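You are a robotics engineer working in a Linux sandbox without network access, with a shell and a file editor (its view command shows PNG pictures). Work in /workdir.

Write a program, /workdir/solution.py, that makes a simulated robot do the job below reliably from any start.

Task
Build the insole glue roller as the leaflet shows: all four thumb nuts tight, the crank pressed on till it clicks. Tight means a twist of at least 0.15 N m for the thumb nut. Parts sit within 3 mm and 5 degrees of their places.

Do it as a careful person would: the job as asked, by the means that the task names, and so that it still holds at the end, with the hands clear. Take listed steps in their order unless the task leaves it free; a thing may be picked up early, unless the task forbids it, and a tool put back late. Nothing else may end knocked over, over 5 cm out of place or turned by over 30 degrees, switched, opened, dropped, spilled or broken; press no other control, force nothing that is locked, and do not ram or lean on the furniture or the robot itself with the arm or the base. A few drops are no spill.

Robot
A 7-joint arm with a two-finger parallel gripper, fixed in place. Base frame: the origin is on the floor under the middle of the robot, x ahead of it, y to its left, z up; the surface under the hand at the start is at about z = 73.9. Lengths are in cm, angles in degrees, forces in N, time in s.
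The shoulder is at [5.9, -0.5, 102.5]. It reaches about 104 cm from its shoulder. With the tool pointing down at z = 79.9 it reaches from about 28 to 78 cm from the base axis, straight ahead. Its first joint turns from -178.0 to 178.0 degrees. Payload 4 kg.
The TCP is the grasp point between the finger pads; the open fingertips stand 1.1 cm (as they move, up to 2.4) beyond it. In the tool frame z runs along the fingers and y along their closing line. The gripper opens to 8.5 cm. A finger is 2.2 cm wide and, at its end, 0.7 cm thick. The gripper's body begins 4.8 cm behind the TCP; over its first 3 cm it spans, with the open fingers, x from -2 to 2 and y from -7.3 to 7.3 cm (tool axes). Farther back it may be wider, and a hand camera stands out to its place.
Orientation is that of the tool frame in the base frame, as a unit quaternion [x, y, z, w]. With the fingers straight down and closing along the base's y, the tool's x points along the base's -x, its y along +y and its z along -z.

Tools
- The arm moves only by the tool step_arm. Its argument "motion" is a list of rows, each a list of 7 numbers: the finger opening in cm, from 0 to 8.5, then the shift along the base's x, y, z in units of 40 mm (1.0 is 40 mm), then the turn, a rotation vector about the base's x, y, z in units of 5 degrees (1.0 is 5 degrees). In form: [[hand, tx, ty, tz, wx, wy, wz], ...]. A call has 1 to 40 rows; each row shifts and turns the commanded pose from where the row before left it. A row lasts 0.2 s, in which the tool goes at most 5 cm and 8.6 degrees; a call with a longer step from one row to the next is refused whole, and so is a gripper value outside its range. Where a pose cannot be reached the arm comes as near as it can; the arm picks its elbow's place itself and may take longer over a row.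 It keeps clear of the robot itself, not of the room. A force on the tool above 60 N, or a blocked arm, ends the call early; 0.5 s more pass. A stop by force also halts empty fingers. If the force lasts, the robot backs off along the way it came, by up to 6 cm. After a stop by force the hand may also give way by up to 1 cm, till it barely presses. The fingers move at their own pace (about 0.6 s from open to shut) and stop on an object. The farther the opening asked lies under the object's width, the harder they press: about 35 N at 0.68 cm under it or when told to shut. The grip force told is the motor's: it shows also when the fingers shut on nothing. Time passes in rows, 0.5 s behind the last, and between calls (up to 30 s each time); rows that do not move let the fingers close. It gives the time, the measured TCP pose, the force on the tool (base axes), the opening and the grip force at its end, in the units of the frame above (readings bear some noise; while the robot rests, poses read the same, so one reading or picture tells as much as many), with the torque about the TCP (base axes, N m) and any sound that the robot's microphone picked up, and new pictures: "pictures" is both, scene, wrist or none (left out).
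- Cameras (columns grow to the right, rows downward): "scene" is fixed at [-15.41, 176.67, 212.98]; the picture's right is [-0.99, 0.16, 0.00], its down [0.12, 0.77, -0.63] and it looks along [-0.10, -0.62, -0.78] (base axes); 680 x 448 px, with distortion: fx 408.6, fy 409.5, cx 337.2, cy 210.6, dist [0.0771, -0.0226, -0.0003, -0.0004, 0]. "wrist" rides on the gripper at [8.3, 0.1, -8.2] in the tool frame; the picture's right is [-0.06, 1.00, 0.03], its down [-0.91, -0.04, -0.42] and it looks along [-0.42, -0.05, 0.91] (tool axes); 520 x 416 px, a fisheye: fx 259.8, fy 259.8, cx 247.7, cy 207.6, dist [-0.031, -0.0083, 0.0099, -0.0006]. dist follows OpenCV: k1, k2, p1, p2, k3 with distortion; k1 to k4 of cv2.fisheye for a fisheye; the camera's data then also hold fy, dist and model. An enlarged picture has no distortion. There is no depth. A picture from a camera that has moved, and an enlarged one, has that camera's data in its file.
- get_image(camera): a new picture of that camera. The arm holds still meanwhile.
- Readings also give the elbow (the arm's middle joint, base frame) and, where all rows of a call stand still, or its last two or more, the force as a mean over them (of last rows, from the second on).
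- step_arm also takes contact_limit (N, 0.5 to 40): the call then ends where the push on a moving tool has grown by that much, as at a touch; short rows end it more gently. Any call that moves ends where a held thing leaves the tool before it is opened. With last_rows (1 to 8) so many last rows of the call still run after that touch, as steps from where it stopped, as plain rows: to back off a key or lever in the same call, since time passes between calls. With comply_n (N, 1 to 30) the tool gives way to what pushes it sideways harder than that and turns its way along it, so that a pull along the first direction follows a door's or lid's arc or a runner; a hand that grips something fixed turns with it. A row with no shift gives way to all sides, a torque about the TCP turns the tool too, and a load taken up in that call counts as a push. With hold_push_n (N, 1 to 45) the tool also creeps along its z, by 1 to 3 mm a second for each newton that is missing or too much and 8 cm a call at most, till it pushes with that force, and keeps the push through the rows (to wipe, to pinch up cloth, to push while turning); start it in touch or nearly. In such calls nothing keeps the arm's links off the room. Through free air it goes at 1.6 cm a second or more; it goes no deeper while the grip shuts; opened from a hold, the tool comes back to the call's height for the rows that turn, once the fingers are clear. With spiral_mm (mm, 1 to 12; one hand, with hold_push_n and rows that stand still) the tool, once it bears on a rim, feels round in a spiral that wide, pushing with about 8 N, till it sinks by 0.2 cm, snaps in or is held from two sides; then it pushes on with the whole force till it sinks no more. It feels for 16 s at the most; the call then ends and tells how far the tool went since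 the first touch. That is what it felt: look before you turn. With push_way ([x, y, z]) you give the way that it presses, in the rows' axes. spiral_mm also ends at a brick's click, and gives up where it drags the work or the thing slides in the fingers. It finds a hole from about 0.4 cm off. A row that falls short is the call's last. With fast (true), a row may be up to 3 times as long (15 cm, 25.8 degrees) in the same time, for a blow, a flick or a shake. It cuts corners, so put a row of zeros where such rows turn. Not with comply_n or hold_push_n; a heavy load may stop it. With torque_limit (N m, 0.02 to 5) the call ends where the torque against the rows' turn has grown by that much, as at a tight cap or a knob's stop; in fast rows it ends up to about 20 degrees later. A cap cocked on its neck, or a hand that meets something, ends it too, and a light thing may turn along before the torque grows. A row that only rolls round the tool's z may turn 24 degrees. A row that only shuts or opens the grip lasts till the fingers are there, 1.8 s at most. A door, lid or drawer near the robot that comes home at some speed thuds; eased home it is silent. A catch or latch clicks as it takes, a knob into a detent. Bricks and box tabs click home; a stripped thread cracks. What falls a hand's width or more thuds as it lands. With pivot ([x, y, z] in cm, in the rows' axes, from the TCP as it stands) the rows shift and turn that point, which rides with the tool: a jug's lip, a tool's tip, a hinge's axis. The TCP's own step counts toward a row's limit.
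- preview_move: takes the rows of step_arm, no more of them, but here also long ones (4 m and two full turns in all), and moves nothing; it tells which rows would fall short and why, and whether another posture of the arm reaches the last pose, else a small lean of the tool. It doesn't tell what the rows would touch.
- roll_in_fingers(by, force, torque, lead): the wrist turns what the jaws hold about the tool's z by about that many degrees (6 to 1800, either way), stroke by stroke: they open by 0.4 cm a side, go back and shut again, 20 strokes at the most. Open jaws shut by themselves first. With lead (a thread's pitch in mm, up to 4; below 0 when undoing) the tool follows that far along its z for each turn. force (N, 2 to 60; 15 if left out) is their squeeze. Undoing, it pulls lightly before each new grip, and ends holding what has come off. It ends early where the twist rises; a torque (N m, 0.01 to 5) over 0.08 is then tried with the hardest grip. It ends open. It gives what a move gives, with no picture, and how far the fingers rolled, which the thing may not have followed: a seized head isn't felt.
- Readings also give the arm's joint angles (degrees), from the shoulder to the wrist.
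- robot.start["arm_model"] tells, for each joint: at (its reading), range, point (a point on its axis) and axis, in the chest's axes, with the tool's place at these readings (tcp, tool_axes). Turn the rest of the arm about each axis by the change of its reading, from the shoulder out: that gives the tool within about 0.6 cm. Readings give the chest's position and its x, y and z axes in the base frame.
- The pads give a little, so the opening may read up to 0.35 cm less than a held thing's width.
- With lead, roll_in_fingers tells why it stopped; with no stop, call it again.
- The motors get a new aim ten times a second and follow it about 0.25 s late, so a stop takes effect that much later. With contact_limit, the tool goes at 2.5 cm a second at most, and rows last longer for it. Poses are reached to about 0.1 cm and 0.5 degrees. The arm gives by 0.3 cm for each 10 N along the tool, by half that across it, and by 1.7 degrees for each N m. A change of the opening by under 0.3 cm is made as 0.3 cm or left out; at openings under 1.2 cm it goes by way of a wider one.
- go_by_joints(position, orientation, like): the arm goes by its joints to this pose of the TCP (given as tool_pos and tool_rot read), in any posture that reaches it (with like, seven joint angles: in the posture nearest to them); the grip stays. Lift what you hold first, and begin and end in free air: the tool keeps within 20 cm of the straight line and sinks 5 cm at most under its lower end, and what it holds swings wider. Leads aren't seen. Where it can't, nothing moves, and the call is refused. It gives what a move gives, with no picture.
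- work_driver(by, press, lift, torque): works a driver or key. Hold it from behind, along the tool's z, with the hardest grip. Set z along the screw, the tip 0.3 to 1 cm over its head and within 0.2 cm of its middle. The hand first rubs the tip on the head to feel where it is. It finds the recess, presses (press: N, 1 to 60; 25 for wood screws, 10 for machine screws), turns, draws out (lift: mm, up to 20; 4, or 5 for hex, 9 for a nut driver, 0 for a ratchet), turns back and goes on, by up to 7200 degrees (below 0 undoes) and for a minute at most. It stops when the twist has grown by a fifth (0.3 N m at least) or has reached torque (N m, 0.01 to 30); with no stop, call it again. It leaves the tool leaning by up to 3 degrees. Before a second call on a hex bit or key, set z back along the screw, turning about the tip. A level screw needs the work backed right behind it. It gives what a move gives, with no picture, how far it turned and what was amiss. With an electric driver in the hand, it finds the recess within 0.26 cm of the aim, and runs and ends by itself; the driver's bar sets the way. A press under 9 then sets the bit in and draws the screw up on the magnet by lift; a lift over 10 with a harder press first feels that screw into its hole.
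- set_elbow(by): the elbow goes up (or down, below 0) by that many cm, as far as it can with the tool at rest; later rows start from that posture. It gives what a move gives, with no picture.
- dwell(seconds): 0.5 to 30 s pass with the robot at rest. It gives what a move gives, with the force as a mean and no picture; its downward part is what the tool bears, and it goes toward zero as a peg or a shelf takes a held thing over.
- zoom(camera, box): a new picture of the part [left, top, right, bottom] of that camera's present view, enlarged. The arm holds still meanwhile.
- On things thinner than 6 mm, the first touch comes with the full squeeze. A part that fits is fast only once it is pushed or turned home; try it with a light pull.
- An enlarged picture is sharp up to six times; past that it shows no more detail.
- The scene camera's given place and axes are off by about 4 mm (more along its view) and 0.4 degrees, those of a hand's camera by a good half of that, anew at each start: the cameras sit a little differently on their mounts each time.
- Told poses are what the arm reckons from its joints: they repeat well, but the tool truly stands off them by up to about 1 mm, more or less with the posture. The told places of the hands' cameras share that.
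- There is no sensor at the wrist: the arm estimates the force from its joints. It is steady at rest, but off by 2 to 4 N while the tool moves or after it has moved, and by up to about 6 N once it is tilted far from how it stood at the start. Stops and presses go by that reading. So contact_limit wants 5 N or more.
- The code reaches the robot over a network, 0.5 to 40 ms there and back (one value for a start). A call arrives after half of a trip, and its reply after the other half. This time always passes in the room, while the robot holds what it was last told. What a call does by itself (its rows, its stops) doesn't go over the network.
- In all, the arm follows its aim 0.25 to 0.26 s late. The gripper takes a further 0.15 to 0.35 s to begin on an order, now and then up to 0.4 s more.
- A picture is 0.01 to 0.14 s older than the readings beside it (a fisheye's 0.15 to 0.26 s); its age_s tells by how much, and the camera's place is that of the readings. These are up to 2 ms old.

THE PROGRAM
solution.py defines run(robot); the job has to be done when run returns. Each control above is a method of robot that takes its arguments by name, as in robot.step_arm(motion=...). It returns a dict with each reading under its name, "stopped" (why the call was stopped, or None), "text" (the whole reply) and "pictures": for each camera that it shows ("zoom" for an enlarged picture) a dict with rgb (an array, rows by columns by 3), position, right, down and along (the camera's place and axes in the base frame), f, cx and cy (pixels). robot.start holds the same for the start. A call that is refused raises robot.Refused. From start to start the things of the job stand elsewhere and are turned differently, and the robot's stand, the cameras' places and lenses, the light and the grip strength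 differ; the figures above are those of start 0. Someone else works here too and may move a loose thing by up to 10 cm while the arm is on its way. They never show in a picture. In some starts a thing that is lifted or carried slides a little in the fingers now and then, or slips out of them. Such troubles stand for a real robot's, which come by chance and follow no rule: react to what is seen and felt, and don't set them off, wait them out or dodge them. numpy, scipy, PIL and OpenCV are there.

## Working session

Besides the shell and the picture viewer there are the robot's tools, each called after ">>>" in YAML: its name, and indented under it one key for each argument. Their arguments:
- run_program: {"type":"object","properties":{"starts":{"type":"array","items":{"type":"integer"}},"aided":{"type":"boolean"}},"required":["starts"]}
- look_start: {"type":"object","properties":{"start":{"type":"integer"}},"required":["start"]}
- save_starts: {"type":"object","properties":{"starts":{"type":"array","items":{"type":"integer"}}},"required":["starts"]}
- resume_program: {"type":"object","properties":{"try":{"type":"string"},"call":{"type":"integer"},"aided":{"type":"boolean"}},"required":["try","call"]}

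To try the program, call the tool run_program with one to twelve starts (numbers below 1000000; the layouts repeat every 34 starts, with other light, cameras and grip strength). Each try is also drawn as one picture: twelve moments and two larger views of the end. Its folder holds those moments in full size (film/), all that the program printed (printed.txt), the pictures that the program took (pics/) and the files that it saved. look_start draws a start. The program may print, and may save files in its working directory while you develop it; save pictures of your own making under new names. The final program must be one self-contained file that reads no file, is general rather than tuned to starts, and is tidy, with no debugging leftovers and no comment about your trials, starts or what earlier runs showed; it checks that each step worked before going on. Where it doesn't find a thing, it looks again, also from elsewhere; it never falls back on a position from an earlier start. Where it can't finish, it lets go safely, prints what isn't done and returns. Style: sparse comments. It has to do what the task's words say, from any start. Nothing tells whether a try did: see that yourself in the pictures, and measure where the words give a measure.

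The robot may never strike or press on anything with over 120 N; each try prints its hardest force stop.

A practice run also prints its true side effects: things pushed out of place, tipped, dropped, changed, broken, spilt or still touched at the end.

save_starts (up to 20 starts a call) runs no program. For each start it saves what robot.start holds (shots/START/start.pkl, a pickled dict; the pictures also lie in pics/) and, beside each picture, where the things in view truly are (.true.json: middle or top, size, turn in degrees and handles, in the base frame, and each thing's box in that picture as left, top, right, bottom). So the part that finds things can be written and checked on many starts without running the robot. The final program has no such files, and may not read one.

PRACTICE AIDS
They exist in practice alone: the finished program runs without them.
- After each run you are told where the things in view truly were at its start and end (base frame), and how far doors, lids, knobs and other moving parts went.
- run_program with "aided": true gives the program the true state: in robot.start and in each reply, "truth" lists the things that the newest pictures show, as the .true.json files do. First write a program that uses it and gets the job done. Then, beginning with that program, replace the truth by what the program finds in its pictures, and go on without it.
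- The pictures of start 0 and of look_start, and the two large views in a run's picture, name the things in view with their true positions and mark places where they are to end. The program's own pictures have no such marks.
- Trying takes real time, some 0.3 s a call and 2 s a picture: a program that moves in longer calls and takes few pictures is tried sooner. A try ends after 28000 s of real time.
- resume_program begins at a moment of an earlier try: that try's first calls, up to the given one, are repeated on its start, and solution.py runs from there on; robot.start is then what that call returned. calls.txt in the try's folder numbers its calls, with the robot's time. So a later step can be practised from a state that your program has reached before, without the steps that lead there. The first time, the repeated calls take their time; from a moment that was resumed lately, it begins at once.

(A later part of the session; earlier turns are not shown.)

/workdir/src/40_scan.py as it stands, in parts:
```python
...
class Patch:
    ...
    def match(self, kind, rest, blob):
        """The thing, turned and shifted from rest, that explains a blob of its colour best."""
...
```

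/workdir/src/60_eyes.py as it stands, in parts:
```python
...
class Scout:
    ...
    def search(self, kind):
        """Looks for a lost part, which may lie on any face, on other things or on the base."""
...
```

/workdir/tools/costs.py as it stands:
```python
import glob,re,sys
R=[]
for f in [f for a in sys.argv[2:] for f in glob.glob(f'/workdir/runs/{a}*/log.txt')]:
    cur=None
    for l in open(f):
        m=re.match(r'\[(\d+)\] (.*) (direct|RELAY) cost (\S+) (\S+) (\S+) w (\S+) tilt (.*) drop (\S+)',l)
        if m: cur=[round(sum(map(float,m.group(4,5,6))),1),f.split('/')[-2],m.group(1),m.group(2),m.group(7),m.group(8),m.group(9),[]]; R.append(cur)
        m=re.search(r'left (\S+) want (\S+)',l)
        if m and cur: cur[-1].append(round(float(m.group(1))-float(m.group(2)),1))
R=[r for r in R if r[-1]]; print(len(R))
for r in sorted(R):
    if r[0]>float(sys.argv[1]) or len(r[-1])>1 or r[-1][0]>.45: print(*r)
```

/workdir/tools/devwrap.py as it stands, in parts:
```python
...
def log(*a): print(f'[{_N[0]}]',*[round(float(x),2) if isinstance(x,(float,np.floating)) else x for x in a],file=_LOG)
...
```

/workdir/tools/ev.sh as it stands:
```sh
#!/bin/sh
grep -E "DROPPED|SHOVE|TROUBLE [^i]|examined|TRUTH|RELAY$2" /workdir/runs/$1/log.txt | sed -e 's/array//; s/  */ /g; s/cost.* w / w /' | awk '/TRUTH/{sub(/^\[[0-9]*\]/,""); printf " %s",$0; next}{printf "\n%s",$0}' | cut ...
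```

>>> run_program:
  starts: [1,21,30,32,6,11]
  aided: true

```text
start 1: the program ran to its end; ended at 1825 s after 524 calls; force stops 0; side effects: none; picture: runs/022_start1/film.png
truly, at the start (base frame, cm): glue roller base middle [56.8, 35.5, 80.9], turned -142.0 degrees; glue trough middle [37.7, 31.8, 74.2], turned -60.0 degrees; bottom bearing middle [29.0, 32.9, 74.7], turned 34.0 degrees; bottom bearing middle [55.0, 4.7, 74.7], turned -40.0 degrees; ribbed roller middle [42.3, 51.5, 76.1], turned -148.0 degrees; feed plate middle [46.2, 15.3, 76.1], turned -30.0 degrees; middle bearing middle [67.4, -13.6, 75.3], turned -162.0 degrees; middle bearing middle [67.8, 14.6, 75.3], turned -108.0 degrees; rubber roller middle [48.4, 56.6, 76.1], turned 32.0 degrees; bearing cover middle [83.3, -0.4, 73.9], turned -102.0 degrees; bearing cover middle [60.5, 24.6, 73.9], turned -45.0 degrees; buffer sleeve middle [73.3, 33.0, 74.1], turned 161.0 degrees; buffer sleeve middle [76.1, 29.7, 74.1], turned -117.0 degrees; buffer sleeve middle [54.9, 17.9, 74.1], turned -165.0 degrees; top bridge middle [25.6, 56.2, 73.6], turned -85.0 degrees; thumb nut middle [59.2, 3.9, 73.8], turned -25.0 degrees
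truly, at the end (base frame, cm): glue roller base middle [56.8, 35.5, 80.9], turned -142.0 degrees; glue trough middle [57.8, 34.4, 75.8], turned -142.0 degrees; bottom bearing middle [51.6, 29.6, 76.3], turned -142.0 degrees; bottom bearing middle [63.9, 39.2, 76.3], turned 38.0 degrees; ribbed roller middle [57.0, 33.8, 77.8], turned 128.0 degrees; feed plate middle [54.6, 38.4, 77.7], turned -142.0 degrees; middle bearing middle [51.6, 29.6, 80.1], turned 38.0 degrees; middle bearing middle [63.9, 39.2, 80.1], turned -142.0 degrees; rubber roller middle [57.8, 34.4, 82.3], turned -52.0 degrees; bearing cover middle [63.9, 39.2, 83.1], turned -142.0 degrees; bearing cover middle [51.6, 29.6, 83.1], turned 38.0 degrees; buffer sleeve middle [62.2, 41.3, 84.9], turned 154.0 degrees; buffer sleeve middle [65.6, 37.0, 84.9], turned 166.0 degrees; top bridge middle [57.8, 34.4, 86.4], turned -142.0 degrees; thumb nut middle [53.3, 27.4, 87.7], turned -16.0 degrees; thumb nut middle [62.2, 41.3, 87.7], turned 0.0 degrees
The glue roller is built: all four thumb nuts are tight and the crank has clicked on.

start 21: the program ran to its end; ended at 1739 s after 478 calls; force stops 0; side effects: none; picture: runs/022_start21/film.png
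truly, at the start (base frame, cm): glue roller base middle [49.8, 52.8, 82.5], turned -38.0 degrees; glue trough middle [32.5, 40.4, 75.8], turned -120.0 degrees; bottom bearing middle [57.7, 19.2, 76.3], turned 145.0 degrees; bottom bearing middle [53.0, 34.1, 76.3], turned 141.0 degrees; ribbed roller middle [28.9, 64.0, 77.7], turned -138.0 degrees; feed plate middle [46.2, 24.0, 77.7], turned -68.0 degrees; middle bearing middle [64.5, 33.0, 76.9], turned -45.0 degrees; middle bearing middle [75.1, 25.5, 76.9], turned 25.0 degrees; rubber roller middle [34.1, 70.0, 77.7], turned 42.0 degrees; bearing cover middle [49.0, 14.7, 75.5], turned -74.0 degrees; bearing cover middle [45.7, 37.1, 75.5], turned 32.0 degrees; buffer sleeve middle [77.1, 35.0, 75.7], turned 3.0 degrees; buffer sleeve middle [67.2, 30.1, 75.7], turned 17.0 degrees; buffer sleeve middle [61.0, 36.4, 75.7], turned 128.0 degrees; top bridge middle [17.2, 56.8, 75.2], turned -19.0 degrees; thumb nut middle [40.9, 35.7, 75.4], turned -50.0 degrees
truly, at the end (base frame, cm): glue roller base middle [49.8, 52.8, 82.5], turned -38.0 degrees; bottom bearing middle [56.8, 49.2, 77.9], turned 142.0 degrees; bottom bearing middle [44.5, 58.7, 77.9], turned 142.0 degrees; ribbed roller middle [51.4, 53.4, 79.4], turned -128.0 degrees; feed plate middle [47.6, 49.9, 79.3], turned -38.0 degrees; middle bearing middle [56.9, 49.1, 81.7], turned -38.0 degrees; middle bearing middle [44.5, 58.8, 81.7], turned 142.0 degrees; rubber roller middle [50.7, 53.9, 83.9], turned 52.0 degrees; bearing cover middle [44.5, 58.8, 84.7], turned -38.0 degrees; bearing cover middle [56.9, 49.2, 84.7], turned -38.0 degrees; buffer sleeve middle [58.6, 51.3, 86.5], turned 10.0 degrees; buffer sleeve middle [55.2, 47.0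, 86.5], turned 30.0 degrees; buffer sleeve middle [46.2, 60.9, 86.5], turned -120.0 degrees; buffer sleeve middle [42.9, 56.6, 86.5], turned 151.0 degrees; top bridge middle [50.6, 53.9, 88.0], turned -38.0 degrees; thumb nut middle [42.9, 56.6, 89.4], turned -43.0 degrees
The glue roller is built: all four thumb nuts are tight and the crank has clicked on.

start 30: the program ran to its end; ended at 1681 s after 466 calls; force stops 0; side effects: none; picture: runs/022_start30/film.png
truly, at the start (base frame, cm): glue roller base middle [44.9, -46.9, 81.9], turned -68.0 degrees; glue trough middle [36.7, -23.2, 75.1], turned -151.0 degrees; bottom bearing middle [-3.7, -61.8, 75.6], turned 104.0 degrees; bottom bearing middle [33.5, -55.8, 75.6], turned 15.0 degrees; ribbed roller middle [59.3, -23.6, 77.0], turned 132.0 degrees; feed plate middle [27.2, -32.9, 77.1], turned -5.0 degrees; middle bearing middle [28.1, -58.3, 76.3], turned -33.0 degrees; middle bearing middle [6.0, -56.1, 76.3], turned 48.0 degrees; rubber roller middle [65.3, -28.8, 77.0], turned -48.0 degrees; bearing cover middle [13.4, -74.9, 74.8], turned 159.0 degrees; bearing cover middle [8.5, -46.2, 74.8], turned -59.0 degrees; buffer sleeve middle [17.6, -48.2, 75.0], turned -65.0 degrees; buffer sleeve middle [19.7, -70.7, 75.0], turned -67.0 degrees; buffer sleeve middle [6.3, -40.5, 75.0], turned -159.0 degrees; buffer sleeve middle [17.0, -42.5, 75.0], turned -112.0 degrees; top bridge middle [50.6, -13.5, 74.5], turned 165.0 degrees
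truly, at the end (base frame, cm): glue roller base middle [44.9, -46.9, 81.9], turned -68.0 degrees; glue trough middle [46.3, -46.4, 76.7], turned 112.0 degrees; bottom bearing middle [43.3, -39.1, 77.2], turned -68.0 degrees; bottom bearing middle [49.1, -53.6, 77.2], turned -68.0 degrees; ribbed roller middle [46.6, -47.3, 78.8], turned -158.0 degrees; feed plate middle [41.5, -48.3, 78.7], turned -68.0 degrees; middle bearing middle [49.1, -53.6, 81.1], turned 112.0 degrees; middle bearing middle [43.3, -39.2, 81.1], turned 112.0 degrees; rubber roller middle [46.2, -46.4, 83.2], turned -158.0 degrees; bearing cover middle [49.1, -53.6, 84.1], turned 112.0 degrees; bearing cover middle [43.3, -39.2, 84.1], turned -68.0 degrees; buffer sleeve middle [51.6, -52.6, 85.9], turned -44.0 degrees; buffer sleeve middle [46.6, -54.6, 85.9], turned -119.0 degrees; buffer sleeve middle [45.8, -38.1, 85.9], turned -90.0 degrees; top bridge middle [46.2, -46.4, 87.4], turned 112.0 degrees; thumb nut middle [45.8, -38.1, 88.7], turned 110.0 degrees
The glue roller is built: all four thumb nuts are tight and the crank has clicked on.

start 32: the program ran to its end; ended at 1745 s after 501 calls; force stops 0; side effects: none; picture: runs/022_start32/film.png
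truly, at the start (base frame, cm): glue roller base middle [41.3, 47.3, 82.3], turned 41.0 degrees; glue trough middle [26.0, 38.7, 75.6], turned -53.0 degrees; bottom bearing middle [86.8, 27.8, 76.1], turned -32.0 degrees; bottom bearing middle [50.7, 39.3, 76.1], turned 27.0 degrees; ribbed roller middle [27.2, 61.9, 77.5], turned -145.0 degrees; feed plate middle [36.3, 24.4, 77.5], turned -60.0 degrees; middle bearing middle [50.2, 0.8, 76.7], turned 66.0 degrees; middle bearing middle [47.6, 15.0, 76.7], turned 112.0 degrees; rubber roller middle [33.0, 67.2, 77.5], turned 35.0 degrees; bearing cover middle [74.5, 10.8, 75.3], turned 146.0 degrees; bearing cover middle [59.4, 23.3, 75.3], turned 89.0 degrees; buffer sleeve middle [41.7, 15.9, 75.5], turned 110.0 degrees; buffer sleeve middle [40.1, 33.5, 75.5], turned -169.0 degrees; buffer sleeve middle [49.3, 29.9, 75.5], turned -47.0 degrees; buffer sleeve middle [44.2, 28.1, 75.5], turned -23.0 degrees; top bridge middle [15.2, 60.5, 75.0], turned -64.0 degrees
truly, at the end (base frame, cm): glue roller base middle [41.3, 47.3, 82.3], turned 41.0 degrees; glue trough middle [40.4, 48.4, 77.2], turned -140.0 degrees; bottom bearing middle [46.3, 53.5, 77.7], turned 41.0 degrees; bottom bearing middle [34.5, 43.3, 77.7], turned 41.0 degrees; ribbed roller middle [41.1, 49.1, 79.2], turned -49.0 degrees; feed plate middle [43.7, 44.5, 79.1], turned 41.0 degrees; middle bearing middle [46.3, 53.5, 81.5], turned -139.0 degrees; middle bearing middle [34.5, 43.3, 81.5], turned -139.0 degrees; rubber roller middle [40.4, 48.4, 83.7], turned -49.0 degrees; bearing cover middle [46.3, 53.5, 84.5], turned -139.0 degrees; bearing cover middle [34.5, 43.3, 84.5], turned 41.0 degrees; buffer sleeve middle [48.1, 51.4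, 86.3], turned 137.0 degrees; buffer sleeve middle [44.6, 55.5, 86.3], turned -39.0 degrees; buffer sleeve middle [32.7, 45.4, 86.3], turned 3.0 degrees; top bridge middle [40.4, 48.4, 87.8], turned -139.0 degrees; thumb nut middle [36.2, 41.3, 89.1], turned -35.0 degrees
The glue roller is built: all four thumb nuts are tight and the crank has clicked on.

start 6: the program ran to its end; ended at 1937 s after 584 calls; force stops 0; side effects: none; picture: runs/022_start6/film.png
truly, at the start (base frame, cm): glue roller base middle [48.9, 28.5, 80.9], turned -61.0 degrees; glue trough middle [27.4, 28.1, 74.2], turned -43.0 degrees; bottom bearing middle [69.0, 5.5, 74.7], turned -50.0 degrees; bottom bearing middle [62.5, 31.0, 74.7], turned 146.0 degrees; ribbed roller middle [35.1, 49.1, 76.1], turned -149.0 degrees; feed plate middle [38.9, 7.8, 76.1], turned -75.0 degrees; middle bearing middle [45.5, 0.5, 75.3], turned 143.0 degrees; middle bearing middle [82.2, 9.3, 75.3], turned -81.0 degrees; rubber roller middle [41.3, 54.0, 76.1], turned 31.0 degrees; bearing cover middle [52.7, 8.8, 73.9], turned 33.0 degrees; bearing cover middle [46.1, -8.3, 73.9], turned 15.0 degrees; buffer sleeve middle [41.2, 16.5, 74.1], turned 158.0 degrees; buffer sleeve middle [52.8, -4.6, 74.1], turned 23.0 degrees; buffer sleeve middle [67.0, 12.3, 74.1], turned -172.0 degrees; top bridge middle [17.2, 49.9, 73.6], turned -47.0 degrees; thumb nut middle [63.0, 21.5, 73.8], turned -138.0 degrees
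truly, at the end (base frame, cm): glue roller base middle [48.9, 28.5, 80.9], turned -61.0 degrees; glue trough middle [50.2, 29.1, 75.8], turned -61.0 degrees; bottom bearing middle [54.0, 22.3, 76.3], turned -61.0 degrees; bottom bearing middle [46.4, 36.0, 76.3], turned 119.0 degrees; ribbed roller middle [50.8, 28.2, 77.8], turned -151.0 degrees; feed plate middle [45.7, 26.7, 77.7], turned -61.0 degrees; middle bearing middle [54.0, 22.3, 80.1], turned 119.0 degrees; middle bearing middle [46.4, 36.0, 80.1], turned -61.0 degrees; rubber roller middle [50.2, 29.2, 82.3], turned 29.0 degrees; bearing cover middle [46.4, 36.0, 83.1], turned 119.0 degrees; bearing cover middle [54.0, 22.3, 83.1], turned 119.0 degrees; buffer sleeve middle [56.3, 23.6, 84.9], turned 141.0 degrees; buffer sleeve middle [51.6, 21.0, 84.9], turned 21.0 degrees; buffer sleeve middle [48.8, 37.3, 84.9], turned -166.0 degrees; buffer sleeve middle [44.1, 34.7, 84.9], turned -144.0 degrees; top bridge middle [50.2, 29.2, 86.4], turned -61.0 degrees
The glue roller is built: all four thumb nuts are tight and the crank has clicked on.

start 11: the program ran to its end; ended at 1637 s after 440 calls; force stops 0; side effects: none; picture: runs/022_start11/film.png
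truly, at the start (base frame, cm): glue roller base middle [56.4, 14.3, 82.3], turned -43.0 degrees; glue trough middle [39.2, 27.2, 75.6], turned -70.0 degrees; bottom bearing middle [52.3, -18.4, 76.1], turned -154.0 degrees; bottom bearing middle [35.7, -27.3, 76.1], turned 44.0 degrees; ribbed roller middle [49.3, 39.2, 77.5], turned -178.0 degrees; feed plate middle [36.3, -3.4, 77.5], turned -76.0 degrees; middle bearing middle [36.1, 13.0, 76.7], turned 148.0 degrees; middle bearing middle [70.0, -19.2, 76.7], turned 55.0 degrees; rubber roller middle [57.0, 40.5, 77.5], turned 2.0 degrees; bearing cover middle [34.5, -19.2, 75.3], turned 137.0 degrees; bearing cover middle [57.9, -15.0, 75.3], turned 154.0 degrees; buffer sleeve middle [59.0, -22.4, 75.5], turned -66.0 degrees; buffer sleeve middle [54.3, -2.3, 75.5], turned -15.0 degrees; buffer sleeve middle [51.4, -8.6, 75.5], turned 114.0 degrees; top bridge middle [34.4, 51.5, 75.0], turned -73.0 degrees; thumb nut middle [43.6, -25.2, 75.2], turned 143.0 degrees
truly, at the end (base frame, cm): glue roller base middle [56.4, 14.3, 82.3], turned -43.0 degrees; glue trough middle [57.4, 15.4, 77.2], turned 137.0 degrees; bottom bearing middle [63.0, 10.0, 77.7], turned -43.0 degrees; bottom bearing middle [51.7, 20.7, 77.7], turned 137.0 degrees; feed plate middle [53.8, 11.7, 79.1], turned -43.0 degrees; middle bearing middle [63.1, 10.0, 81.5], turned 137.0 degrees; middle bearing middle [51.6, 20.7, 81.5], turned 137.0 degrees; rubber roller middle [57.4, 15.3, 83.7], turned -133.0 degrees; bearing cover middle [63.1, 10.0, 84.5], turned 137.0 degrees; bearing cover middle [51.6, 20.7, 84.5], turned 137.0 degrees; buffer sleeve middle [64.9, 12.0, 86.3], turned -35.0 degrees; buffer sleeve middle [61.2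, 8.1, 86.3], turned -34.0 degrees; buffer sleeve middle [49.9, 18.7, 86.3], turned 17.0 degrees; buffer sleeve middle [53.6, 22.7, 86.3], turned 176.0 degrees; top bridge middle [57.4, 15.3, 87.8], turned 136.0 degrees; thumb nut middle [64.9, 12.0, 89.1], turned -163.0 degrees
The glue roller is built: all four thumb nuts are tight and the crank has clicked on.
```

```bash
cd /workdir; cp -r src tmp/src_022; for s in 1 21 30 32 6 11; do echo "== $s"; tools/ev.sh 022_start$s; echo; done; python tools/costs.py 7.5 022; grep -h rolled runs/022_start21/log.txt | cut -c1-150
```

```text
== 1

[203] examined bearing cover [83.17 -0.26 73.84] 4 [83.31 -0.23 73.84] 0.0 0.96
[210] TROUBLE the bearing cover is not in the fingers
[229] examined bearing cover [69.26 21.47 73.84] 4 [69.28 21.51 73.84] 0.0 0.98
[326] TROUBLE stopped in row 20: the held thing left the tool; the commanded pose is now the measured one
[347] examined buffer sleeve [70.29 20.71 74.02] 4 [70.31 20.67 74.02] 180.0 0.99

== 21

[157] middle bearing RELAY  w 7.58 tilt 4.0 4.0 drop 0

== 30

[200] examined bearing cover [ 2.87 -53.13 74.85] 4 [ 2.94 -53.15 74.85] 0.0 0.98

== 32

[93] bottom bearing RELAY  w 1.78 tilt 45.0 45.0 drop 0
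[115] TROUBLE the bottom bearing is not in the fingers
[136] examined bottom bearing [63.97 -1.28 76.11] 4 [63.93 -1.21 76.11] 0.0 0.98

== 6

[252] TROUBLE stopped in row 5: the held thing left the tool; the commanded pose is now the measured one
[274] examined buffer sleeve [66.99 12.77 74.1 ] 4 [66.99 12.76 74.1 ] 0.0 0.99
[322] TROUBLE the buffer sleeve is not in the fingers
[343] examined buffer sleeve [69.81 19.92 74.1 ] 4 [69.82 19.92 74.1 ] 0.0 0.98
[350] TROUBLE the buffer sleeve is not in the fingers
[371] examined buffer sleeve [69.83 19.85 74.1 ] 4 [69.83 19.87 74.1 ] 0.0 0.99
[423] examined thumb nut [67.79 -7.39 73.88] 4 [67.78 -7.42 73.88] 0.0 0.97
[472] examined thumb nut [ 76.2 -11.88 73.88] 4 [ 76.18 -11.91 73.88] 0.0 0.97

== 11

114
0.6 022_start6 219 buffer sleeve 1.8 0.0 0.0 0 [3.0, 0.0]
0.9 022_start6 291 buffer sleeve 1.8 0.0 0.0 0 [3.1, 0.1]
1.0 022_start6 371 buffer sleeve 1.8 0.0 0.0 0 [3.0, 0.1]
1.1 022_start21 257 buffer sleeve 1.8 0.0 0.0 0 [3.0, 0.0]
1.2 022_start30 286 buffer sleeve 1.8 0.0 0.0 0 [3.0, -0.0]
2.8 022_start21 297 buffer sleeve 1.8 15.0 15.0 0 [3.0, 0.0]
7.2 022_start21 80 bottom bearing 7.58 30.0 30.0 0 [14.3, 0.2]
7.6 022_start1 146 middle bearing 7.58 30.0 30.0 0 [0.1]
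[358]   rolled 880.0 6 None 3.76
[360]   rolled 720.0 5 None 3.76
[362]   rolled 514.0 5 the twist at the wrist rose to the torque asked for 3.72
[387]   rolled 890.0 6 None 3.52
[389]   rolled 900.0 6 None 3.52
[391]   rolled 360.0 5 the twist at the wrist rose to the torque asked for 3.52
[416]   rolled 870.0 6 None 3.52
[418]   rolled 900.0 6 None 3.52
[420]   rolled 387.0 5 the twist at the wrist rose to the torque asked for 3.52
[445]   rolled 825.0 6 None 3.64
[447]   rolled 790.0 5 None 3.52
[449]   rolled 553.0 6 the twist at the wrist rose to the torque asked for 3.52
```

View /workdir/runs/022_start6/film.png

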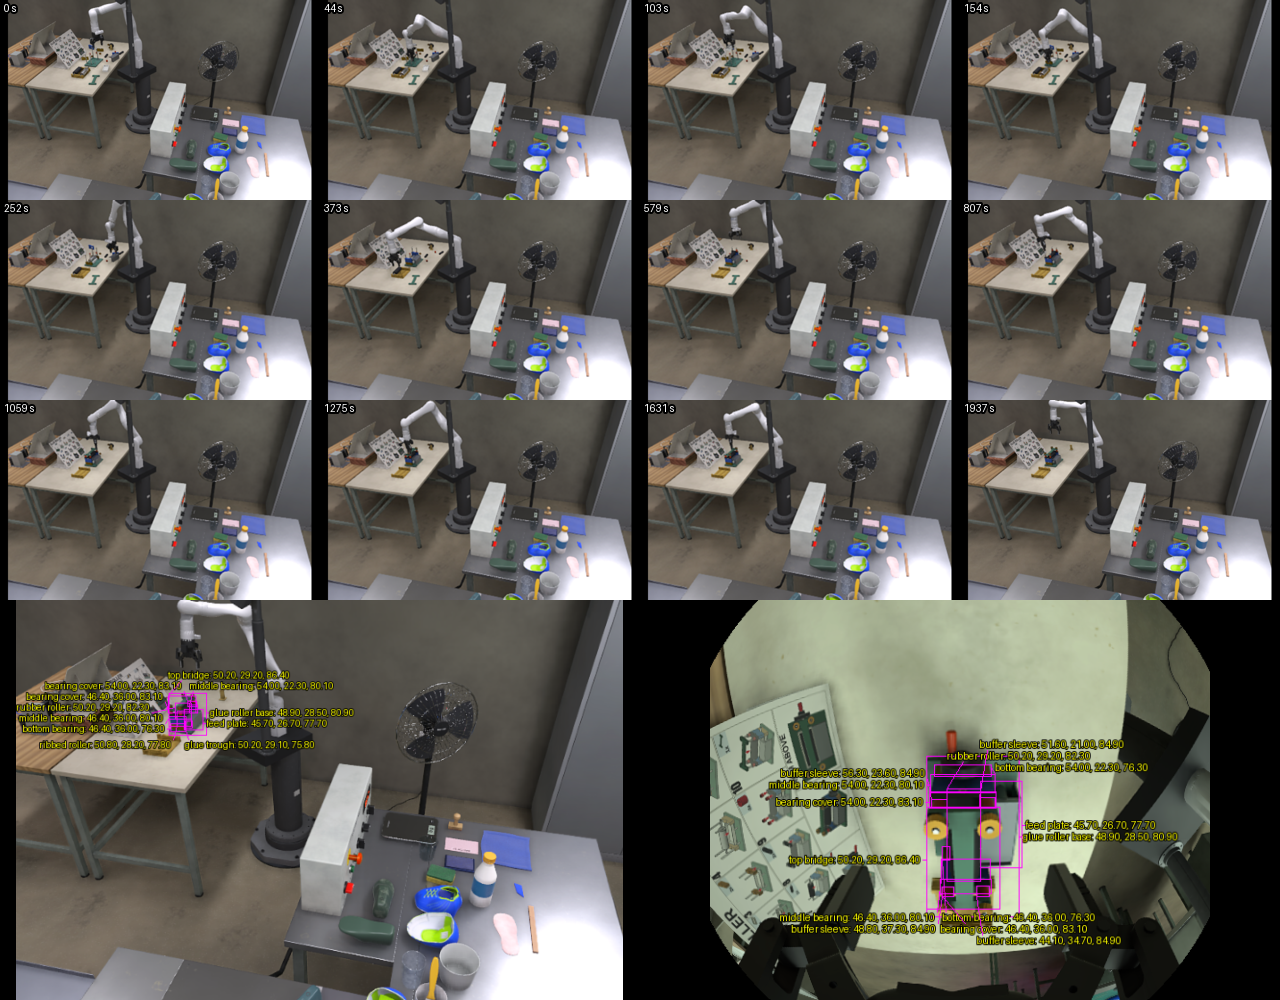

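```bash
cd /workdir && sed -n '/^\[219\]/,/^\[385\]/p' runs/022_start6/log.txt | grep -v identify | cut -c1-150; awk '$1>=316 && $1<=324 || $1>=347 && $1<=351 || $1>=249 && $1<=253' runs/022_start6/trace.txt | cut -c1-260
```

```text
[219]   seen [-0.    0.03 -0.04 -0.17] [1.03 0.98]
[219] SNAP 478.6
[219] buffer sleeve direct cost 0.0 0.09 0.55 w 1.8 tilt 0.0 0.0 drop 0
[227]   inhand [-0.22  0.02  0.33] [ 0.18  1.76 -0.01] [0.98 0.95] 1.68 5.4
[229]   inhand [-0.24 -0.01  0.35] [0.01 2.35 0.  ] [0.98 0.91] 1.68 5.1
[232]   left 3.05 want 0 entry 4.78 [ 0.3 -1.5 -0.4]
[235]   inhand [-0.17 -0.02  0.2 ] [-0.07  0.84  0.  ] [0.96 0.9 ] 1.76 10.7
[237]   left 0.04 want 0 entry 4.78 [ 0.9 -0.5  1. ]
[242]   seen [ 0.04 -0.   -0.04 -0.  ] [1.05 1.  ]
[242] SNAP 527.1
[242] buffer sleeve direct cost 0.0 0.17 0.59 w 1.8 tilt 0.0 0.0 drop 0
[250]   inhand [-0.16 -0.    0.18] [ 0.18 -0.4   0.  ] [1.05 0.99] 1.79 0.1
[251]   inhand [-0.15 -0.    0.16] [ 0.16 -0.43  0.  ] [1.05 0.99] 1.79 0.1
[252] TROUBLE stopped in row 5: the held thing left the tool; the commanded pose is now the measured one
[253]   inhand [ 1.38 -0.03  1.55] [-0.23 11.57 -0.  ] [0.13 0.54] 1.52 0.1
[254]   inhand [ 1.57 -0.05  1.22] [-0.09 14.68 -0.02] [0.13 0.51] 1.52 0.1
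[274]   examined buffer sleeve [66.99 12.77 74.1 ] 4 [66.99 12.76 74.1 ] 0.0 0.99
[274] buffer sleeve direct cost 0.0 0.18 0.59 w 1.8 tilt 0.0 0.0 drop 0
[282]   inhand [-0.09 -0.03  0.17] [ 0.06 -0.33  0.  ] [1.05 0.99] 1.6 3.5
[284]   inhand [-0.12  0.01  0.18] [0.07 0.01 0.  ] [1.   0.94] 1.6 3.2
[286]   left -0.0 want 0 entry 4.78 [-1.  -0.7  3.8]
[291]   seen [ 0.01  0.01  0.   -0.  ] [1.05 1.  ]
[291] SNAP 618.5
[291] buffer sleeve direct cost 0.0 0.23 0.63 w 1.8 tilt 0.0 0.0 drop 0
[299]   inhand [-0.19 -0.    0.31] [0.29 3.   0.  ] [0.99 0.93] 1.72 0.1
[300]   inhand [-0.19 -0.    0.3 ] [ 0.16  3.15 -0.  ] [0.99 0.92] 1.72 0.1
[302]   inhand [-0.14 -0.01  0.24] [ 0.02 -0.1  -0.  ] [1.04 0.99] 1.56 5.4
[305]   left 3.07 want 0 entry 4.78 [-1.  -0.4  1.5]
[308]   inhand [-0.15  0.01  0.26] [ 0.18  2.65 -0.01] [0.98 0.92] 1.68 8.4
[310]   left 0.05 want 0 entry 4.78 [-0.6 -0.4  1.4]
[315]   seen [ 0.    0.    0.01 -0.  ] [1.05 1.  ]
[315] SNAP 665.3
[315] buffer sleeve direct cost 0.0 0.26 0.67 w 1.8 tilt 0.0 0.0 drop 0
[322] TROUBLE the buffer sleeve is not in the fingers
[343]   examined buffer sleeve [69.81 19.92 74.1 ] 4 [69.82 19.92 74.1 ] 0.0 0.98
[343] buffer sleeve direct cost 0.0 0.31 0.68 w 1.8 tilt 0.0 0.0 drop 0
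[350] TROUBLE the buffer sleeve is not in the fingers
[371]   examined buffer sleeve [69.83 19.85 74.1 ] 4 [69.83 19.87 74.1 ] 0.0 0.99
[371] buffer sleeve direct cost 0.0 0.33 0.68 w 1.8 tilt 0.0 0.0 drop 0
[379]   inhand [-0.2   0.01  0.3 ] [ 0.16  3.03 -0.  ] [1.   0.95] 1.64 5.0
[381]   inhand [-0.21  0.01  0.3 ] [ 0.12  2.84 -0.  ] [1.   0.94] 1.64 5.2
[384]   left 3.02 want 0 entry 4.78 [-1.3  0.1  0.2]
[387]   inhand [-0.19 -0.01  0.25] [ 0.11  3.06 -0.01] [1.   0.94] 1.76 9.5
[389]   left 0.05 want 0 entry 4.78 [1.  0.3 1.8]
[394]   seen [ 0.01  0.01 -0.03 -0.  ] [1.05 1.  ]
[394] SNAP 821.8
[394] top bridge direct cost 0.0 0.08 0.2 w 2.4 tilt 0.0 0.0 drop 0
[402]   inhand [-0.08  0.01  0.04] [ 0.04 -0.04 -0.12] [0.97 0.91] 2.42 33.9
[404]   inhand [-0.09 -0.03 -0.01] [-0.04 -0.26 -0.13] [0.92 0.86] 2.42 33.7
[406]   left 0.01 want 0 entry 2.81 [-0.7  0.8  4.1]
[411]   seen [-0.01  0.09 -0.02 -0.15] [0.94 0.89]
[411] SNAP 857.9
[423]   examined thumb nut [67.79 -7.39 73.88] 4 [67.78 -7.42 73.88] 0.0 0.97
[423] thumb nut direct cost 0.0 0.32 0.54 w 2.4 tilt 0.0 0.0 drop 0
[431]   inhand [ 0.07 -0.02 -0.11] [ 0.04 -0.68 -0.01] [1.03 0.97] 2.46 33.5
[433]   inhand [ 0.04 -0.02 -0.13] [ 0.04 -0.65  0.  ] [1.04 0.98] 2.46 34.1
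[435]   left 0.83 want 0.75 entry 1.83 [-0.9  0.5  1.4]
[440]   seen [-0.03 -0.01  0.91 -0.  ] [0.75 0.97]
[442]   seen [-0.03 -0.01  0.91 -0.  ] [0.72 0.97]
[444]   rolled 870.0 6 None 3.63
[445]   seen [-0.01  0.01  0.49  0.  ] [1.03 0.98]
[446]   rolled 900.0 6 None 3.51
[447]   seen [-0.    0.01  0.22 -0.  ] [1.03 0.98]
[448]   rolled 372.0 5 the twist at the wrist rose to the torque asked for 3.51
[449]   seen [-0.01 -0.    0.14 -0.  ] [1.03 0.98]
[452] SNAP 1111.7
[452] thumb nut direct cost 0.0 2.0 0.59 w 2.4 tilt 0.0 0.0 drop 0
[472]   examined thumb nut [ 76.2  -11.88  73.88] 4 [ 76.18 -11.91  73.88] 0.0 0.97
[472] thumb nut direct cost 0.0 0.11 0.59 w 2.4 tilt 0.0 0.0 drop 0
[480]   inhand [ 0.13 -0.01 -0.01] [ 0.16 -0.81 -0.  ] [1.03 0.97] 2.5 34.0
[482]   inhand [ 0.12 -0.03  0.02] [ 0.2  -0.79  0.  ] [1.03 0.97] 2.5 34.3
[484]   left 0.97 want 0.75 entry 1.83 [2.  0.9 2. ]
[489]   seen [-0.02 -0.01  0.92  0.  ] [0.75 0.98]
[491]   seen [-0.02 -0.01  0.92 -0.  ] [0.76 0.98]
[493]   rolled 850.0 6 None 3.74
[494]   seen [-0.    0.01  0.54  0.  ] [0.54 0.98]
[495]   rolled 900.0 6 None 3.74
[496]   seen [-0.01  0.01  0.21 -0.  ] [1.02 0.97]
[497]   rolled 398.0 5 the twist at the wrist rose to the torque asked for 3.71
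[498]   seen [ 0.01  0.    0.16 -0.  ] [1.03 0.98]
[501] SNAP 1401.3
[501] thumb nut direct cost 0.0 0.34 0.63 w 2.4 tilt 0.0 0.0 drop 0
[509]   inhand [ 0.03 -0.01 -0.12] [ 0.02 -0.51 -0.  ] [1.04 0.98] 2.5 34.8
[511]   inhand [ 0.02 -0.03 -0.1 ] [ 0.01 -0.75 -0.  ] [1.03 0.97] 2.5 34.3
[513]   left 0.84 want 0.75 entry 1.83 [-2.8  1.1  2. ]
[518]   seen [-0.   -0.01  0.95 -0.  ] [0.79 0.98]
[520]   seen [-0.01 -0.01  0.95 -0.  ] [0.77 0.98]
[522]   rolled 870.0 6 None 3.74
[523]   seen [-0.    0.01  0.52 -0.  ] [0.54 0.97]
[524]   rolled 900.0 6 None 3.74
[525]   seen [-0.    0.01  0.23 -0.  ] [1.02 0.97]
[526]   rolled 406.0 5 the twist at the wrist rose to the torque asked for 3.71
[527]   seen [ 0.01 -0.    0.18  0.  ] [1.03 0.98]
[530] SNAP 1635.2
[530] thumb nut direct cost 0.27 2.8 1.03 w 2.4 tilt 8.0 8.0 drop 0
[538]   inhand [ 1.03 -0.    1.37] [ -0.   -27.48   0.  ] [0.17 0.24] 2.3 27.1
[540]   inhand [ 0.17 -0.03 -0.12] [-0.12 -1.61 -0.  ] [1.02 0.96] 2.3 27.4
[542]   left 0.84 want 0.75 entry 1.83 [-1.2  0.3  0.6]
[547]   seen [0.02 0.   0.95 0.  ] [0.73 0.98]
[549]   seen [ 0.   -0.01  0.91  0.  ] [0.69 0.98]
[551]   rolled 900.0 6 None 3.51
[552]   seen [-0.01  0.01  0.53  0.  ] [0.6  0.98]
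[553]   rolled 900.0 6 None 3.51
[554]   seen [-0.01  0.01  0.19  0.  ] [1.02 0.97]
[555]   rolled 360.0 5 the twist at the wrist rose to the torque asked for 3.51
[556]   seen [ 0.01 -0.    0.17  0.  ] [1.03 0.98]
[559] SNAP 1881.9
[559] crank direct cost 0.17 0.81 1.37 w 2.2 tilt 10.0 10.0 drop 0
[568]   inhand [ 0.07 -0.01 -0.15] [ 0.37 -0.9  -0.  ] [0.42 0.38] 2.26 34.8
[571]   inhand [ 0.04 -0.03 -0.13] [ 0.26 -0.86  0.02] [0.52 0.46] 2.26 34.8
[574]   in [ 0.07 -0.07 -0.1  -0.03  0.02 -0.02] [ 0.2 -1.4 -4. ]
[574]   push -1.32 0.09 -11.13 
[575]   push -2.58 0.12 -11.01 
[576]   push -3.75 0.23 -10.98 
[577]   push -4.78 0.25 -10.84 snap
[583]   seen [ 0.06  0.06 -0.01 -0.24] [0.79 0.74]
249 step_arm 6 {} 542.7 [67.04, 12.32, 75.96] [0.2, 0.2, 0.3] [0.13, 0.24, -0.02] 1.79 0.1 [-2.1, 63.2, -31.3, 63.5, -148.2, -61.3, 0.1] mean force: [0.19, 0.23, 0.32] | stopped in row 6: the held thing left the tool; the commanded pose is now the measured one
252 step_arm 25 {} 544.1 [66.61, 13.04, 79.71] [0.1, -0.3, -2.4] [0.28, 0.12, 0.05] 1.52 0.1 [-2.0, 60.0, -32.7, 63.4, -148.9, -64.6, 0.1] stopped in row 5: the held thing left the tool; the commanded pose is now the measured one
316 step_arm 12 {} 668.6 [69.69, 19.82, 91.65] [-1.6, 0.0, -1.1] [0.11, -0.1, -0.15] 8.5 0.0 [6.7, 62.7, -43.8, 35.4, -142.1, -90.6, 14.8] mean force: [-0.97, 0.08, -0.98]
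318 step_arm 9 {} 671.1 [69.7, 19.9, 82.22] [-0.3, 0.1, -2.0] [0.26, 0.13, -0.05] 8.5 0.1 [4.1, 67.1, -43.4, 45.6, -139.9, -78.2, 10.9] mean force: [-0.16, 0.2, -0.98]
320 step_arm 5 {} 672.7 [69.82, 19.97, 83.43] [-0.7, -1.1, -2.2] [0.33, -0.01, -0.05] 3.04 0.1 [4.4, 66.6, -43.7, 44.3, -140.1, -79.7, 11.3] mean force: [-0.7, -0.83, -2.2]
321 step_arm 25 {'contact_limit': 8} 678.2 [69.77, 19.92, 75.92] [-1.0, -1.8, -0.6] [0.54, -0.04, -0.03] 3.04 0.0 [4.2, 71.2, -41.1, 48.2, -139.2, -71.5, 9.9] 
322 step_arm 6 {} 680.2 [69.77, 19.92, 75.92] [-1.0, -1.8, -0.5] [0.53, -0.02, -0.05] 2.5 0.1 [4.2, 71.2, -41.1, 48.2, -139.2, -71.5, 9.9] mean force: [-1.06, -1.82, -0.54] | stopped in row 6: the held thing left the tool; the commanded pose is now the measure
323 step_arm 5 {} 682.1 [69.77, 19.92, 75.92] [-1.1, -1.9, -0.6] [0.55, -0.05, -0.04] 3.31 0.1 [4.2, 71.2, -41.1, 48.2, -139.2, -71.5, 9.9] mean force: [-1.08, -1.81, -0.53]
324 step_arm 5 {} 683.6 [69.81, 19.95, 77.46] [0.2, -0.2, -1.5] [0.3, 0.05, -0.22] 3.31 0.1 [4.2, 70.2, -41.5, 47.7, -139.5, -73.0, 10.1] 
348 step_arm 5 {} 725.9 [69.8, 19.93, 83.45] [-0.3, 0.8, -1.6] [0.05, 0.02, -0.12] 3.0 0.1 [3.7, 67.3, -46.9, 44.5, -137.0, -80.4, -18.8] mean force: [-0.42, 0.32, -1.82]
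349 step_arm 25 {'contact_limit': 8} 731.4 [69.8, 19.89, 75.92] [-1.1, -2.5, -0.6] [0.43, 0.03, -0.04] 3.0 0.0 [3.1, 72.3, -45.6, 48.1, -134.7, -72.9, -20.7] 
350 step_arm 6 {} 734.0 [69.8, 19.89, 76.01] [-0.9, -0.4, -1.8] [0.15, 0.08, -0.02] 2.5 0.6 [3.1, 72.3, -45.6, 48.1, -134.7, -72.9, -20.7] mean force: [-0.97, -0.48, -1.66]
351 step_arm 5 {} 736.1 [69.8, 19.89, 76.01] [-0.9, -0.3, -1.8] [0.14, 0.08, -0.02] 3.28 0.0 [3.1, 72.3, -45.6, 48.1, -134.7, -72.9, -20.7] mean force: [-0.94, -0.28, -1.78]
```

```bash
cd /workdir && cat tools/kindlog.py; cat > tmp/sl.py <<'EOF'
import glob,re,sys
for f in sorted(f for a in sys.argv[1:] for f in glob.glob(f'/workdir/runs/{a}*/log.txt')):
    tr={int(l.split()[0]):l for l in open(f.replace('log.txt','trace.txt'))}
    out=[]
    L=open(f).read().split('\n')
    for i,l in enumerate(L):
        m=re.match(r'\[(\d+)\] buffer sleeve (direct|RELAY)',l)
        if m:
            n=int(m.group(1))
            for k in range(n+1,n+11):
                t=tr.get(k,'')
                if t.startswith(f'{k} step_arm 6 {{}}') and 'contact_limit' in tr.get(k-1,''):
                    g=lambda t:'/'.join(re.search(r'\] ([\d.]+) ([\d.]+) \[',t).groups())
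                    nxt=[tr[j] for j in range(k+1,k+5) if j in tr][0]
                    lefts=[]
                    for l2 in L[i+1:]:
                        if 'SNAP' in l2 or 'direct' in l2: break
                        if 'left ' in l2 and 'want' in l2: lefts.append(l2.split()[2])
                    dt=float(t.split()[4])-float(re.search(r'\} ([\d.]+)',tr[k-1]).group(1))
                    out.append(f'{k}:{g(t)}{"!"*("left the tool" in t)}>{g(nxt)} {",".join(lefts)}'); break
    print(f.split('/')[-2],' | '.join(out))
EOF
python tmp/sl.py 012 013 018 019 020 021 022; grep -n "^322\|^350\|^249" runs/022_start6/trace.txt | cut -c200-600; sed -n '323p' runs/022_start6/calls.txt
```

```text
import sys,glob,re
# kindlog.py run kindword pattern
for d in sorted(glob.glob(f'/workdir/runs/{sys.argv[1]}*')):
    cur='';out=[]
    for l in open(d+'/log.txt'):
        if ' cost ' in l: cur=l
        m=re.search(sys.argv[3],l)
        if sys.argv[2] in cur and m: out.append(' '.join(g for g in m.groups() if g))
    print(d.split('start')[-1],'|'.join(out))
d thing left the tool; the commanded pose is now the measured one
e held thing left the tool; the commanded pose is now the measured one

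323 682.1 s step_armTraceback (most recent call last):
  File "/workdir/tmp/sl.py", line 14, in <module>
    nxt=[tr[j] for j in range(k+1,k+5) if j in tr][0]
        ~~~~~~~~~~~~~~~~~~~~~~~~~~~~~~~~~~~~~~~~~~^^^
IndexError: list index out of range
```

```bash
cd /workdir && sed -i 's/nxt=\[tr\[j\] for j in range(k+1,k+5) if j in tr\]\[0\]/nxt=([tr[j] for j in range(k+1,k+5) if j in tr]+[t])[0]/' tmp/sl.py && python tmp/sl.py 012 013 014 018 019 020 021 022 2>&1 | cut -c1-260
```

```text
012_start0 219:1.48/15.9>1.48/15.9 
012_start9 
013_start0 219:1.59/7.0>1.59/6.9 3.64,-0.29 | 244:1.65/6.7>1.65/6.3 2.78,-0.2 | 268:1.57/5.2>1.57/4.7 3.78,-0.13 | 294:1.65/6.4>1.65/6.7 2.78,-0.19
014_start0 
018_start0 
019_start1 
019_start10 273:1.68/2.0>1.68/1.9 -0.21 | 292:1.68/2.3>1.68/2.8 -0.03 | 312:1.68/3.2>1.68/3.5 -0.09 | 331:1.68/1.3>1.68/0.9 -0.18
019_start21 
019_start23 287:1.73/2.9>1.68/2.6 -0.15 | 307:1.55/0.1>2.55/0.1  | 318:1.73/3.3>1.73/3.6 -0.12 | 337:1.8/2.3!>1.68/3.1 0.08 | 366:1.73/3.2>1.73/3.8 0.02
019_start27 288:1.68/1.8>1.68/2.5 -0.13 | 308:1.68/4.1!>1.68/3.5 -0.1 | 328:1.71/2.8>1.71/3.4 -0.15 | 347:1.68/3.7>1.68/3.8 2.84,0.01
019_start30 258:1.64/1.9>1.64/1.4 -0.16 | 278:1.72/3.7>1.72/4.0 -0.16 | 298:1.68/1.1>1.68/0.6 -0.26 | 401:1.72/3.3>1.72/3.3 0.07 | 425:1.76/3.9>1.72/3.1 1.52 | 450:1.76/7.1>1.76/6.6 1.39 | 475:1.68/1.8>1.68/1.0 1.31 | 500:1.8/6.6>1.8/6.7 1.48
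019_start32 293:1.73/2.1!>1.67/2.6 -0.05 | 313:1.67/2.8>1.67/2.5 -0.22 | 342:1.67/3.2>1.67/3.3 -0.1 | 362:1.64/2.3>1.64/2.3 -0.05
019_start9 290:1.68/2.0>1.68/2.4 -0.2 | 309:1.71/4.2!>1.71/3.6 -0.19 | 327:1.77/0.0!>2.55/0.2  | 337:1.68/3.0!>1.68/2.8 -0.06 | 361:1.71/2.4!>1.71/2.8 -0.01
Traceback (most recent call last):
  File "/workdir/tmp/sl.py", line 3, in <module>
    tr={int(l.split()[0]):l for l in open(f.replace('log.txt','trace.txt'))}
                                     ~~~~^^^^^^^^^^^^^^^^^^^^^^^^^^^^^^^^^^
FileNotFoundError: [Errno 2] No such file or directory: '/workdir/runs/020_start1/trace.txt'
```

```bash
cd /workdir && python tmp/sl.py 021 022 2>&1 | cut -c1-300; echo; awk '$1>=306 && $1<=311' runs/019_start23/trace.txt | cut -c1-130,170-300;  awk '$1>=326 && $1<=330' runs/019_start9/trace.txt | cut -c1-130,170-300; awk '$1>=218 && $1<=240' runs/012_start0/trace.txt | cut -c1-130,170-330
```

```text
021_start21 
021_start3 471:1.68/4.4>1.68/4.1 2.47,0.1 | 497:1.64/1.9>1.64/2.1 -0.08 | 516:1.72/3.1>1.72/3.8 0.08 | 534:2.0/0.0!>1.68/2.9  | 566:1.68/0.8>1.68/0.6 -0.19
021_start30 
Traceback (most recent call last):
  File "/workdir/tmp/sl.py", line 20, in <module>
    out.append(f'{k}:{g(t)}{"!"*("left the tool" in t)}>{g(nxt)} {",".join(lefts)}'); break
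                                                         ~^^^^^
  File "/workdir/tmp/sl.py", line 13, in <lambda>
    g=lambda t:'/'.join(re.search(r'\] ([\d.]+) ([\d.]+) \[',t).groups())
                        ^^^^^^^^^^^^^^^^^^^^^^^^^^^^^^^^^^^^^^^^^^^^^^
AttributeError: 'NoneType' object has no attribute 'groups'

306 step_arm 23 {'contact_limit': 8} 595.1 [53.66, 18.3, 75.88] [0.0, -1.7, 0.6] [0.0, -0.03, -0.05] 2.95 0.1 [32.3, 48.4, 19.0, 9
307 step_arm 6 {} 597.2 [53.66, 18.3, 75.89] [0.0, -1.7, 0.7] [0.0, -0.01, -0.04] 1.55 0.1 [32.3, 48.4, 19.0, 93.0, -21.5, 42.7, 1
308 step_arm 5 {} 599.1 [53.66, 18.3, 75.89] [0.0, -1.9, 0.8] [0.03, -0.03, -0.06] 2.55 0.1 [32.3, 48.4, 19.0, 93.0, -21.5, 42.7, 
309 step_arm 5 {} 600.7 [53.67, 18.28, 77.36] [0.0, -2.7, 0.2] [0.24, -0.04, -0.01] 2.55 0.1 [32.6, 46.9, 19.5, 92.7, -20.7, 44.4,
310 step_arm 10 {} 603.2 [53.66, 18.37, 93.01] [2.6, -2.4, -1.7] [0.39, 0.37, -0.07] 2.55 0.1 [35.5, 34.1, 24.4, 83.6, -15.0, 65.8
311 step_arm 12 {} 607.2 [47.14, 38.62, 91.68] [0.1, -2.2, -0.1] [0.24, -0.04, -0.1] 8.53 0.0 [53.0, 41.1, 19.2, 72.1, -13.5, 69.1]
326 step_arm 23 {'contact_limit': 8} 646.0 [40.08, 18.59, 77.06] [-0.4, -1.8, 0.4] [0.35, 0.02, 0.09] 3.04 0.0 [56.1, 41.8, 39.9, 
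327 step_arm 6 {} 648.4 [40.08, 18.59, 77.06] [-0.4, -2.0, 0.5] [0.38, 0.02, 0.06] 1.77 0.0 [56.1, 41.8, 39.9, 118.5, -46.0, 36.5,| stopped in row 6: the held thing left the tool; the commanded pose is now the measured one
328 step_arm 5 {} 650.3 [40.08, 18.59, 77.06] [-0.4, -1.9, 0.5] [0.38, 0.01, 0.07] 2.55 0.2 [56.1, 41.8, 39.9, 118.5, -46.0, 36.5,
329 step_arm 5 {} 651.8 [40.1, 18.68, 78.59] [0.1, 0.1, -0.8] [-0.09, 0.02, 0.06] 2.55 0.1 [57.4, 40.0, 41.8, 118.0, -43.5, 38.5, 
330 step_arm 10 {} 654.3 [40.06, 18.54, 94.06] [-0.2, -0.3, 0.6] [0.11, 0.0, 0.03] 2.55 0.0 [69.5, 24.0, 56.6, 107.8, -23.0, 60.5,
218 step_arm 23 {'contact_limit': 7} 475.8 [40.98, -26.35, 76.68] [0.0, 1.3, 0.6] [0.01, 0.0, 0.02] 2.96 0.0 [-32.6, 40.6, 6.9, 10
219 step_arm 6 {} 477.9 [40.96, -26.33, 76.71] [1.1, 1.0, 1.6] [0.06, 0.14, -0.09] 1.48 15.9 [-32.6, 40.5, 6.9, 108.1, -8.8, 31.9,
```

```bash
cd /workdir && sed -i 's/(\[\\d.\]+) (\[\\d.\]+) /([-\\d.]+) ([-\\d.]+) /' tmp/sl.py; python tmp/sl.py 021 022 2>&1 | cut -c1-300; echo;  awk '$1>=219' runs/012_start0/trace.txt | cut -c1-130,170-330 | head; cat runs/012_start0/printed.txt | tail -5;  awk '$1>=226 && $1<=240' runs/022_start6/trace.txt | sed -E 's/\[[-0-9., ]{40,}\]//' | cut -c1-260
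```

```text
021_start21 
021_start3 471:1.68/4.4>1.68/4.1 2.47,0.1 | 497:1.64/1.9>1.64/2.1 -0.08 | 516:1.72/3.1>1.72/3.8 0.08 | 534:2.0/0.0!>1.68/2.9  | 566:1.68/0.8>1.68/0.6 -0.19
021_start30 
Traceback (most recent call last):
  File "/workdir/tmp/sl.py", line 20, in <module>
    out.append(f'{k}:{g(t)}{"!"*("left the tool" in t)}>{g(nxt)} {",".join(lefts)}'); break
                                                         ~^^^^^
  File "/workdir/tmp/sl.py", line 13, in <lambda>
    g=lambda t:'/'.join(re.search(r'\] ([-\d.]+) ([-\d.]+) \[',t).groups())
                        ^^^^^^^^^^^^^^^^^^^^^^^^^^^^^^^^^^^^^^^^^^^^^^^^
AttributeError: 'NoneType' object has no attribute 'groups'

219 step_arm 6 {} 477.9 [40.96, -26.33, 76.71] [1.1, 1.0, 1.6] [0.06, 0.14, -0.09] 1.48 15.9 [-32.6, 40.5, 6.9, 108.1, -8.8, 31.9,
    self.check_hold()
    ~~~~~~~~~~~~~~~^^
  File "solution.py", line 1315, in check_hold
    raise Trouble(f"the {self.load.name} is not in the fingers")
<run_path>.Trouble: the buffer sleeve is not in the fingers
226 step_arm 6 {} 495.5 [52.82, -4.64, 76.02] [0.0, -0.5, -0.3] [0.4, 0.19, 0.11] 1.68 5.4  mean force: [-0.01, -0.44, -0.26]
228 step_arm 22 {} 500.6 [51.6, 20.97, 93.49] [0.2, -1.6, -1.6] [0.42, 0.0, -0.08] 1.68 5.1  mean force: [-0.07, -1.4, -1.48]
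230 step_arm 3 {} 501.8 [51.57, 20.98, 93.43] [0.0, -1.5, -1.1] [0.42, -0.04, -0.01] 1.68 5.7  
231 step_arm 31 {'contact_limit': 8} 506.3 [51.61, 21.01, 89.85] [0.7, -0.5, -0.5] [0.21, 0.19, 0.06] 1.79 10.8  stopped in row 20: the force on the tool changed by as much as was asked; the commanded pose now lies on the row's line, as far along as the tool g
232 step_arm 19 {'contact_limit': 8} 508.0 [51.62, 21.01, 89.84] [0.3, -1.5, -0.4] [0.42, 0.13, 0.07] 1.79 10.8  stopped in row 6: the force on the tool changed by as much as was asked; the commanded pose now lies on the row's line, as far along as the tool go
233 step_arm 6 {} 509.7 [51.55, 20.93, 93.34] [-0.3, -0.1, -3.2] [0.1, 0.12, 0.1] 1.76 10.9  
234 step_arm 9 {} 512.0 [51.55, 20.95, 93.33] [-0.2, 0.0, -3.2] [0.08, 0.11, 0.08] 1.76 10.7  mean force: [-0.24, -0.07, -3.19]
236 step_arm 3 {} 513.3 [51.63, 21.04, 93.32] [0.0, -1.5, -2.6] [0.27, 0.12, 0.15] 1.76 11.3  
237 step_arm 31 {'contact_limit': 8} 520.1 [51.58, 20.99, 86.83] [0.9, -0.5, 1.0] [0.21, 0.11, 0.12] 1.76 10.4  stopped in row 31: the force on the tool changed by as much as was asked; the commanded pose now lies on the row's line, as far along as the tool go
238 step_arm 5 {} 522.0 [51.58, 20.99, 86.83] [0.8, -0.6, 0.6] [0.19, 0.11, 0.11] 2.3 0.1  mean force: [0.81, -0.66, 0.7]
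239 step_arm 5 {} 523.5 [51.6, 21.09, 88.31] [-0.3, 0.2, -3.4] [0.26, 0.02, -0.15] 2.3 0.1  
240 step_arm 5 {} 525.0 [51.56, 21.05, 93.04] [0.6, -0.8, -1.6] [0.2, 0.17, -0.07] 2.3 0.1  
```

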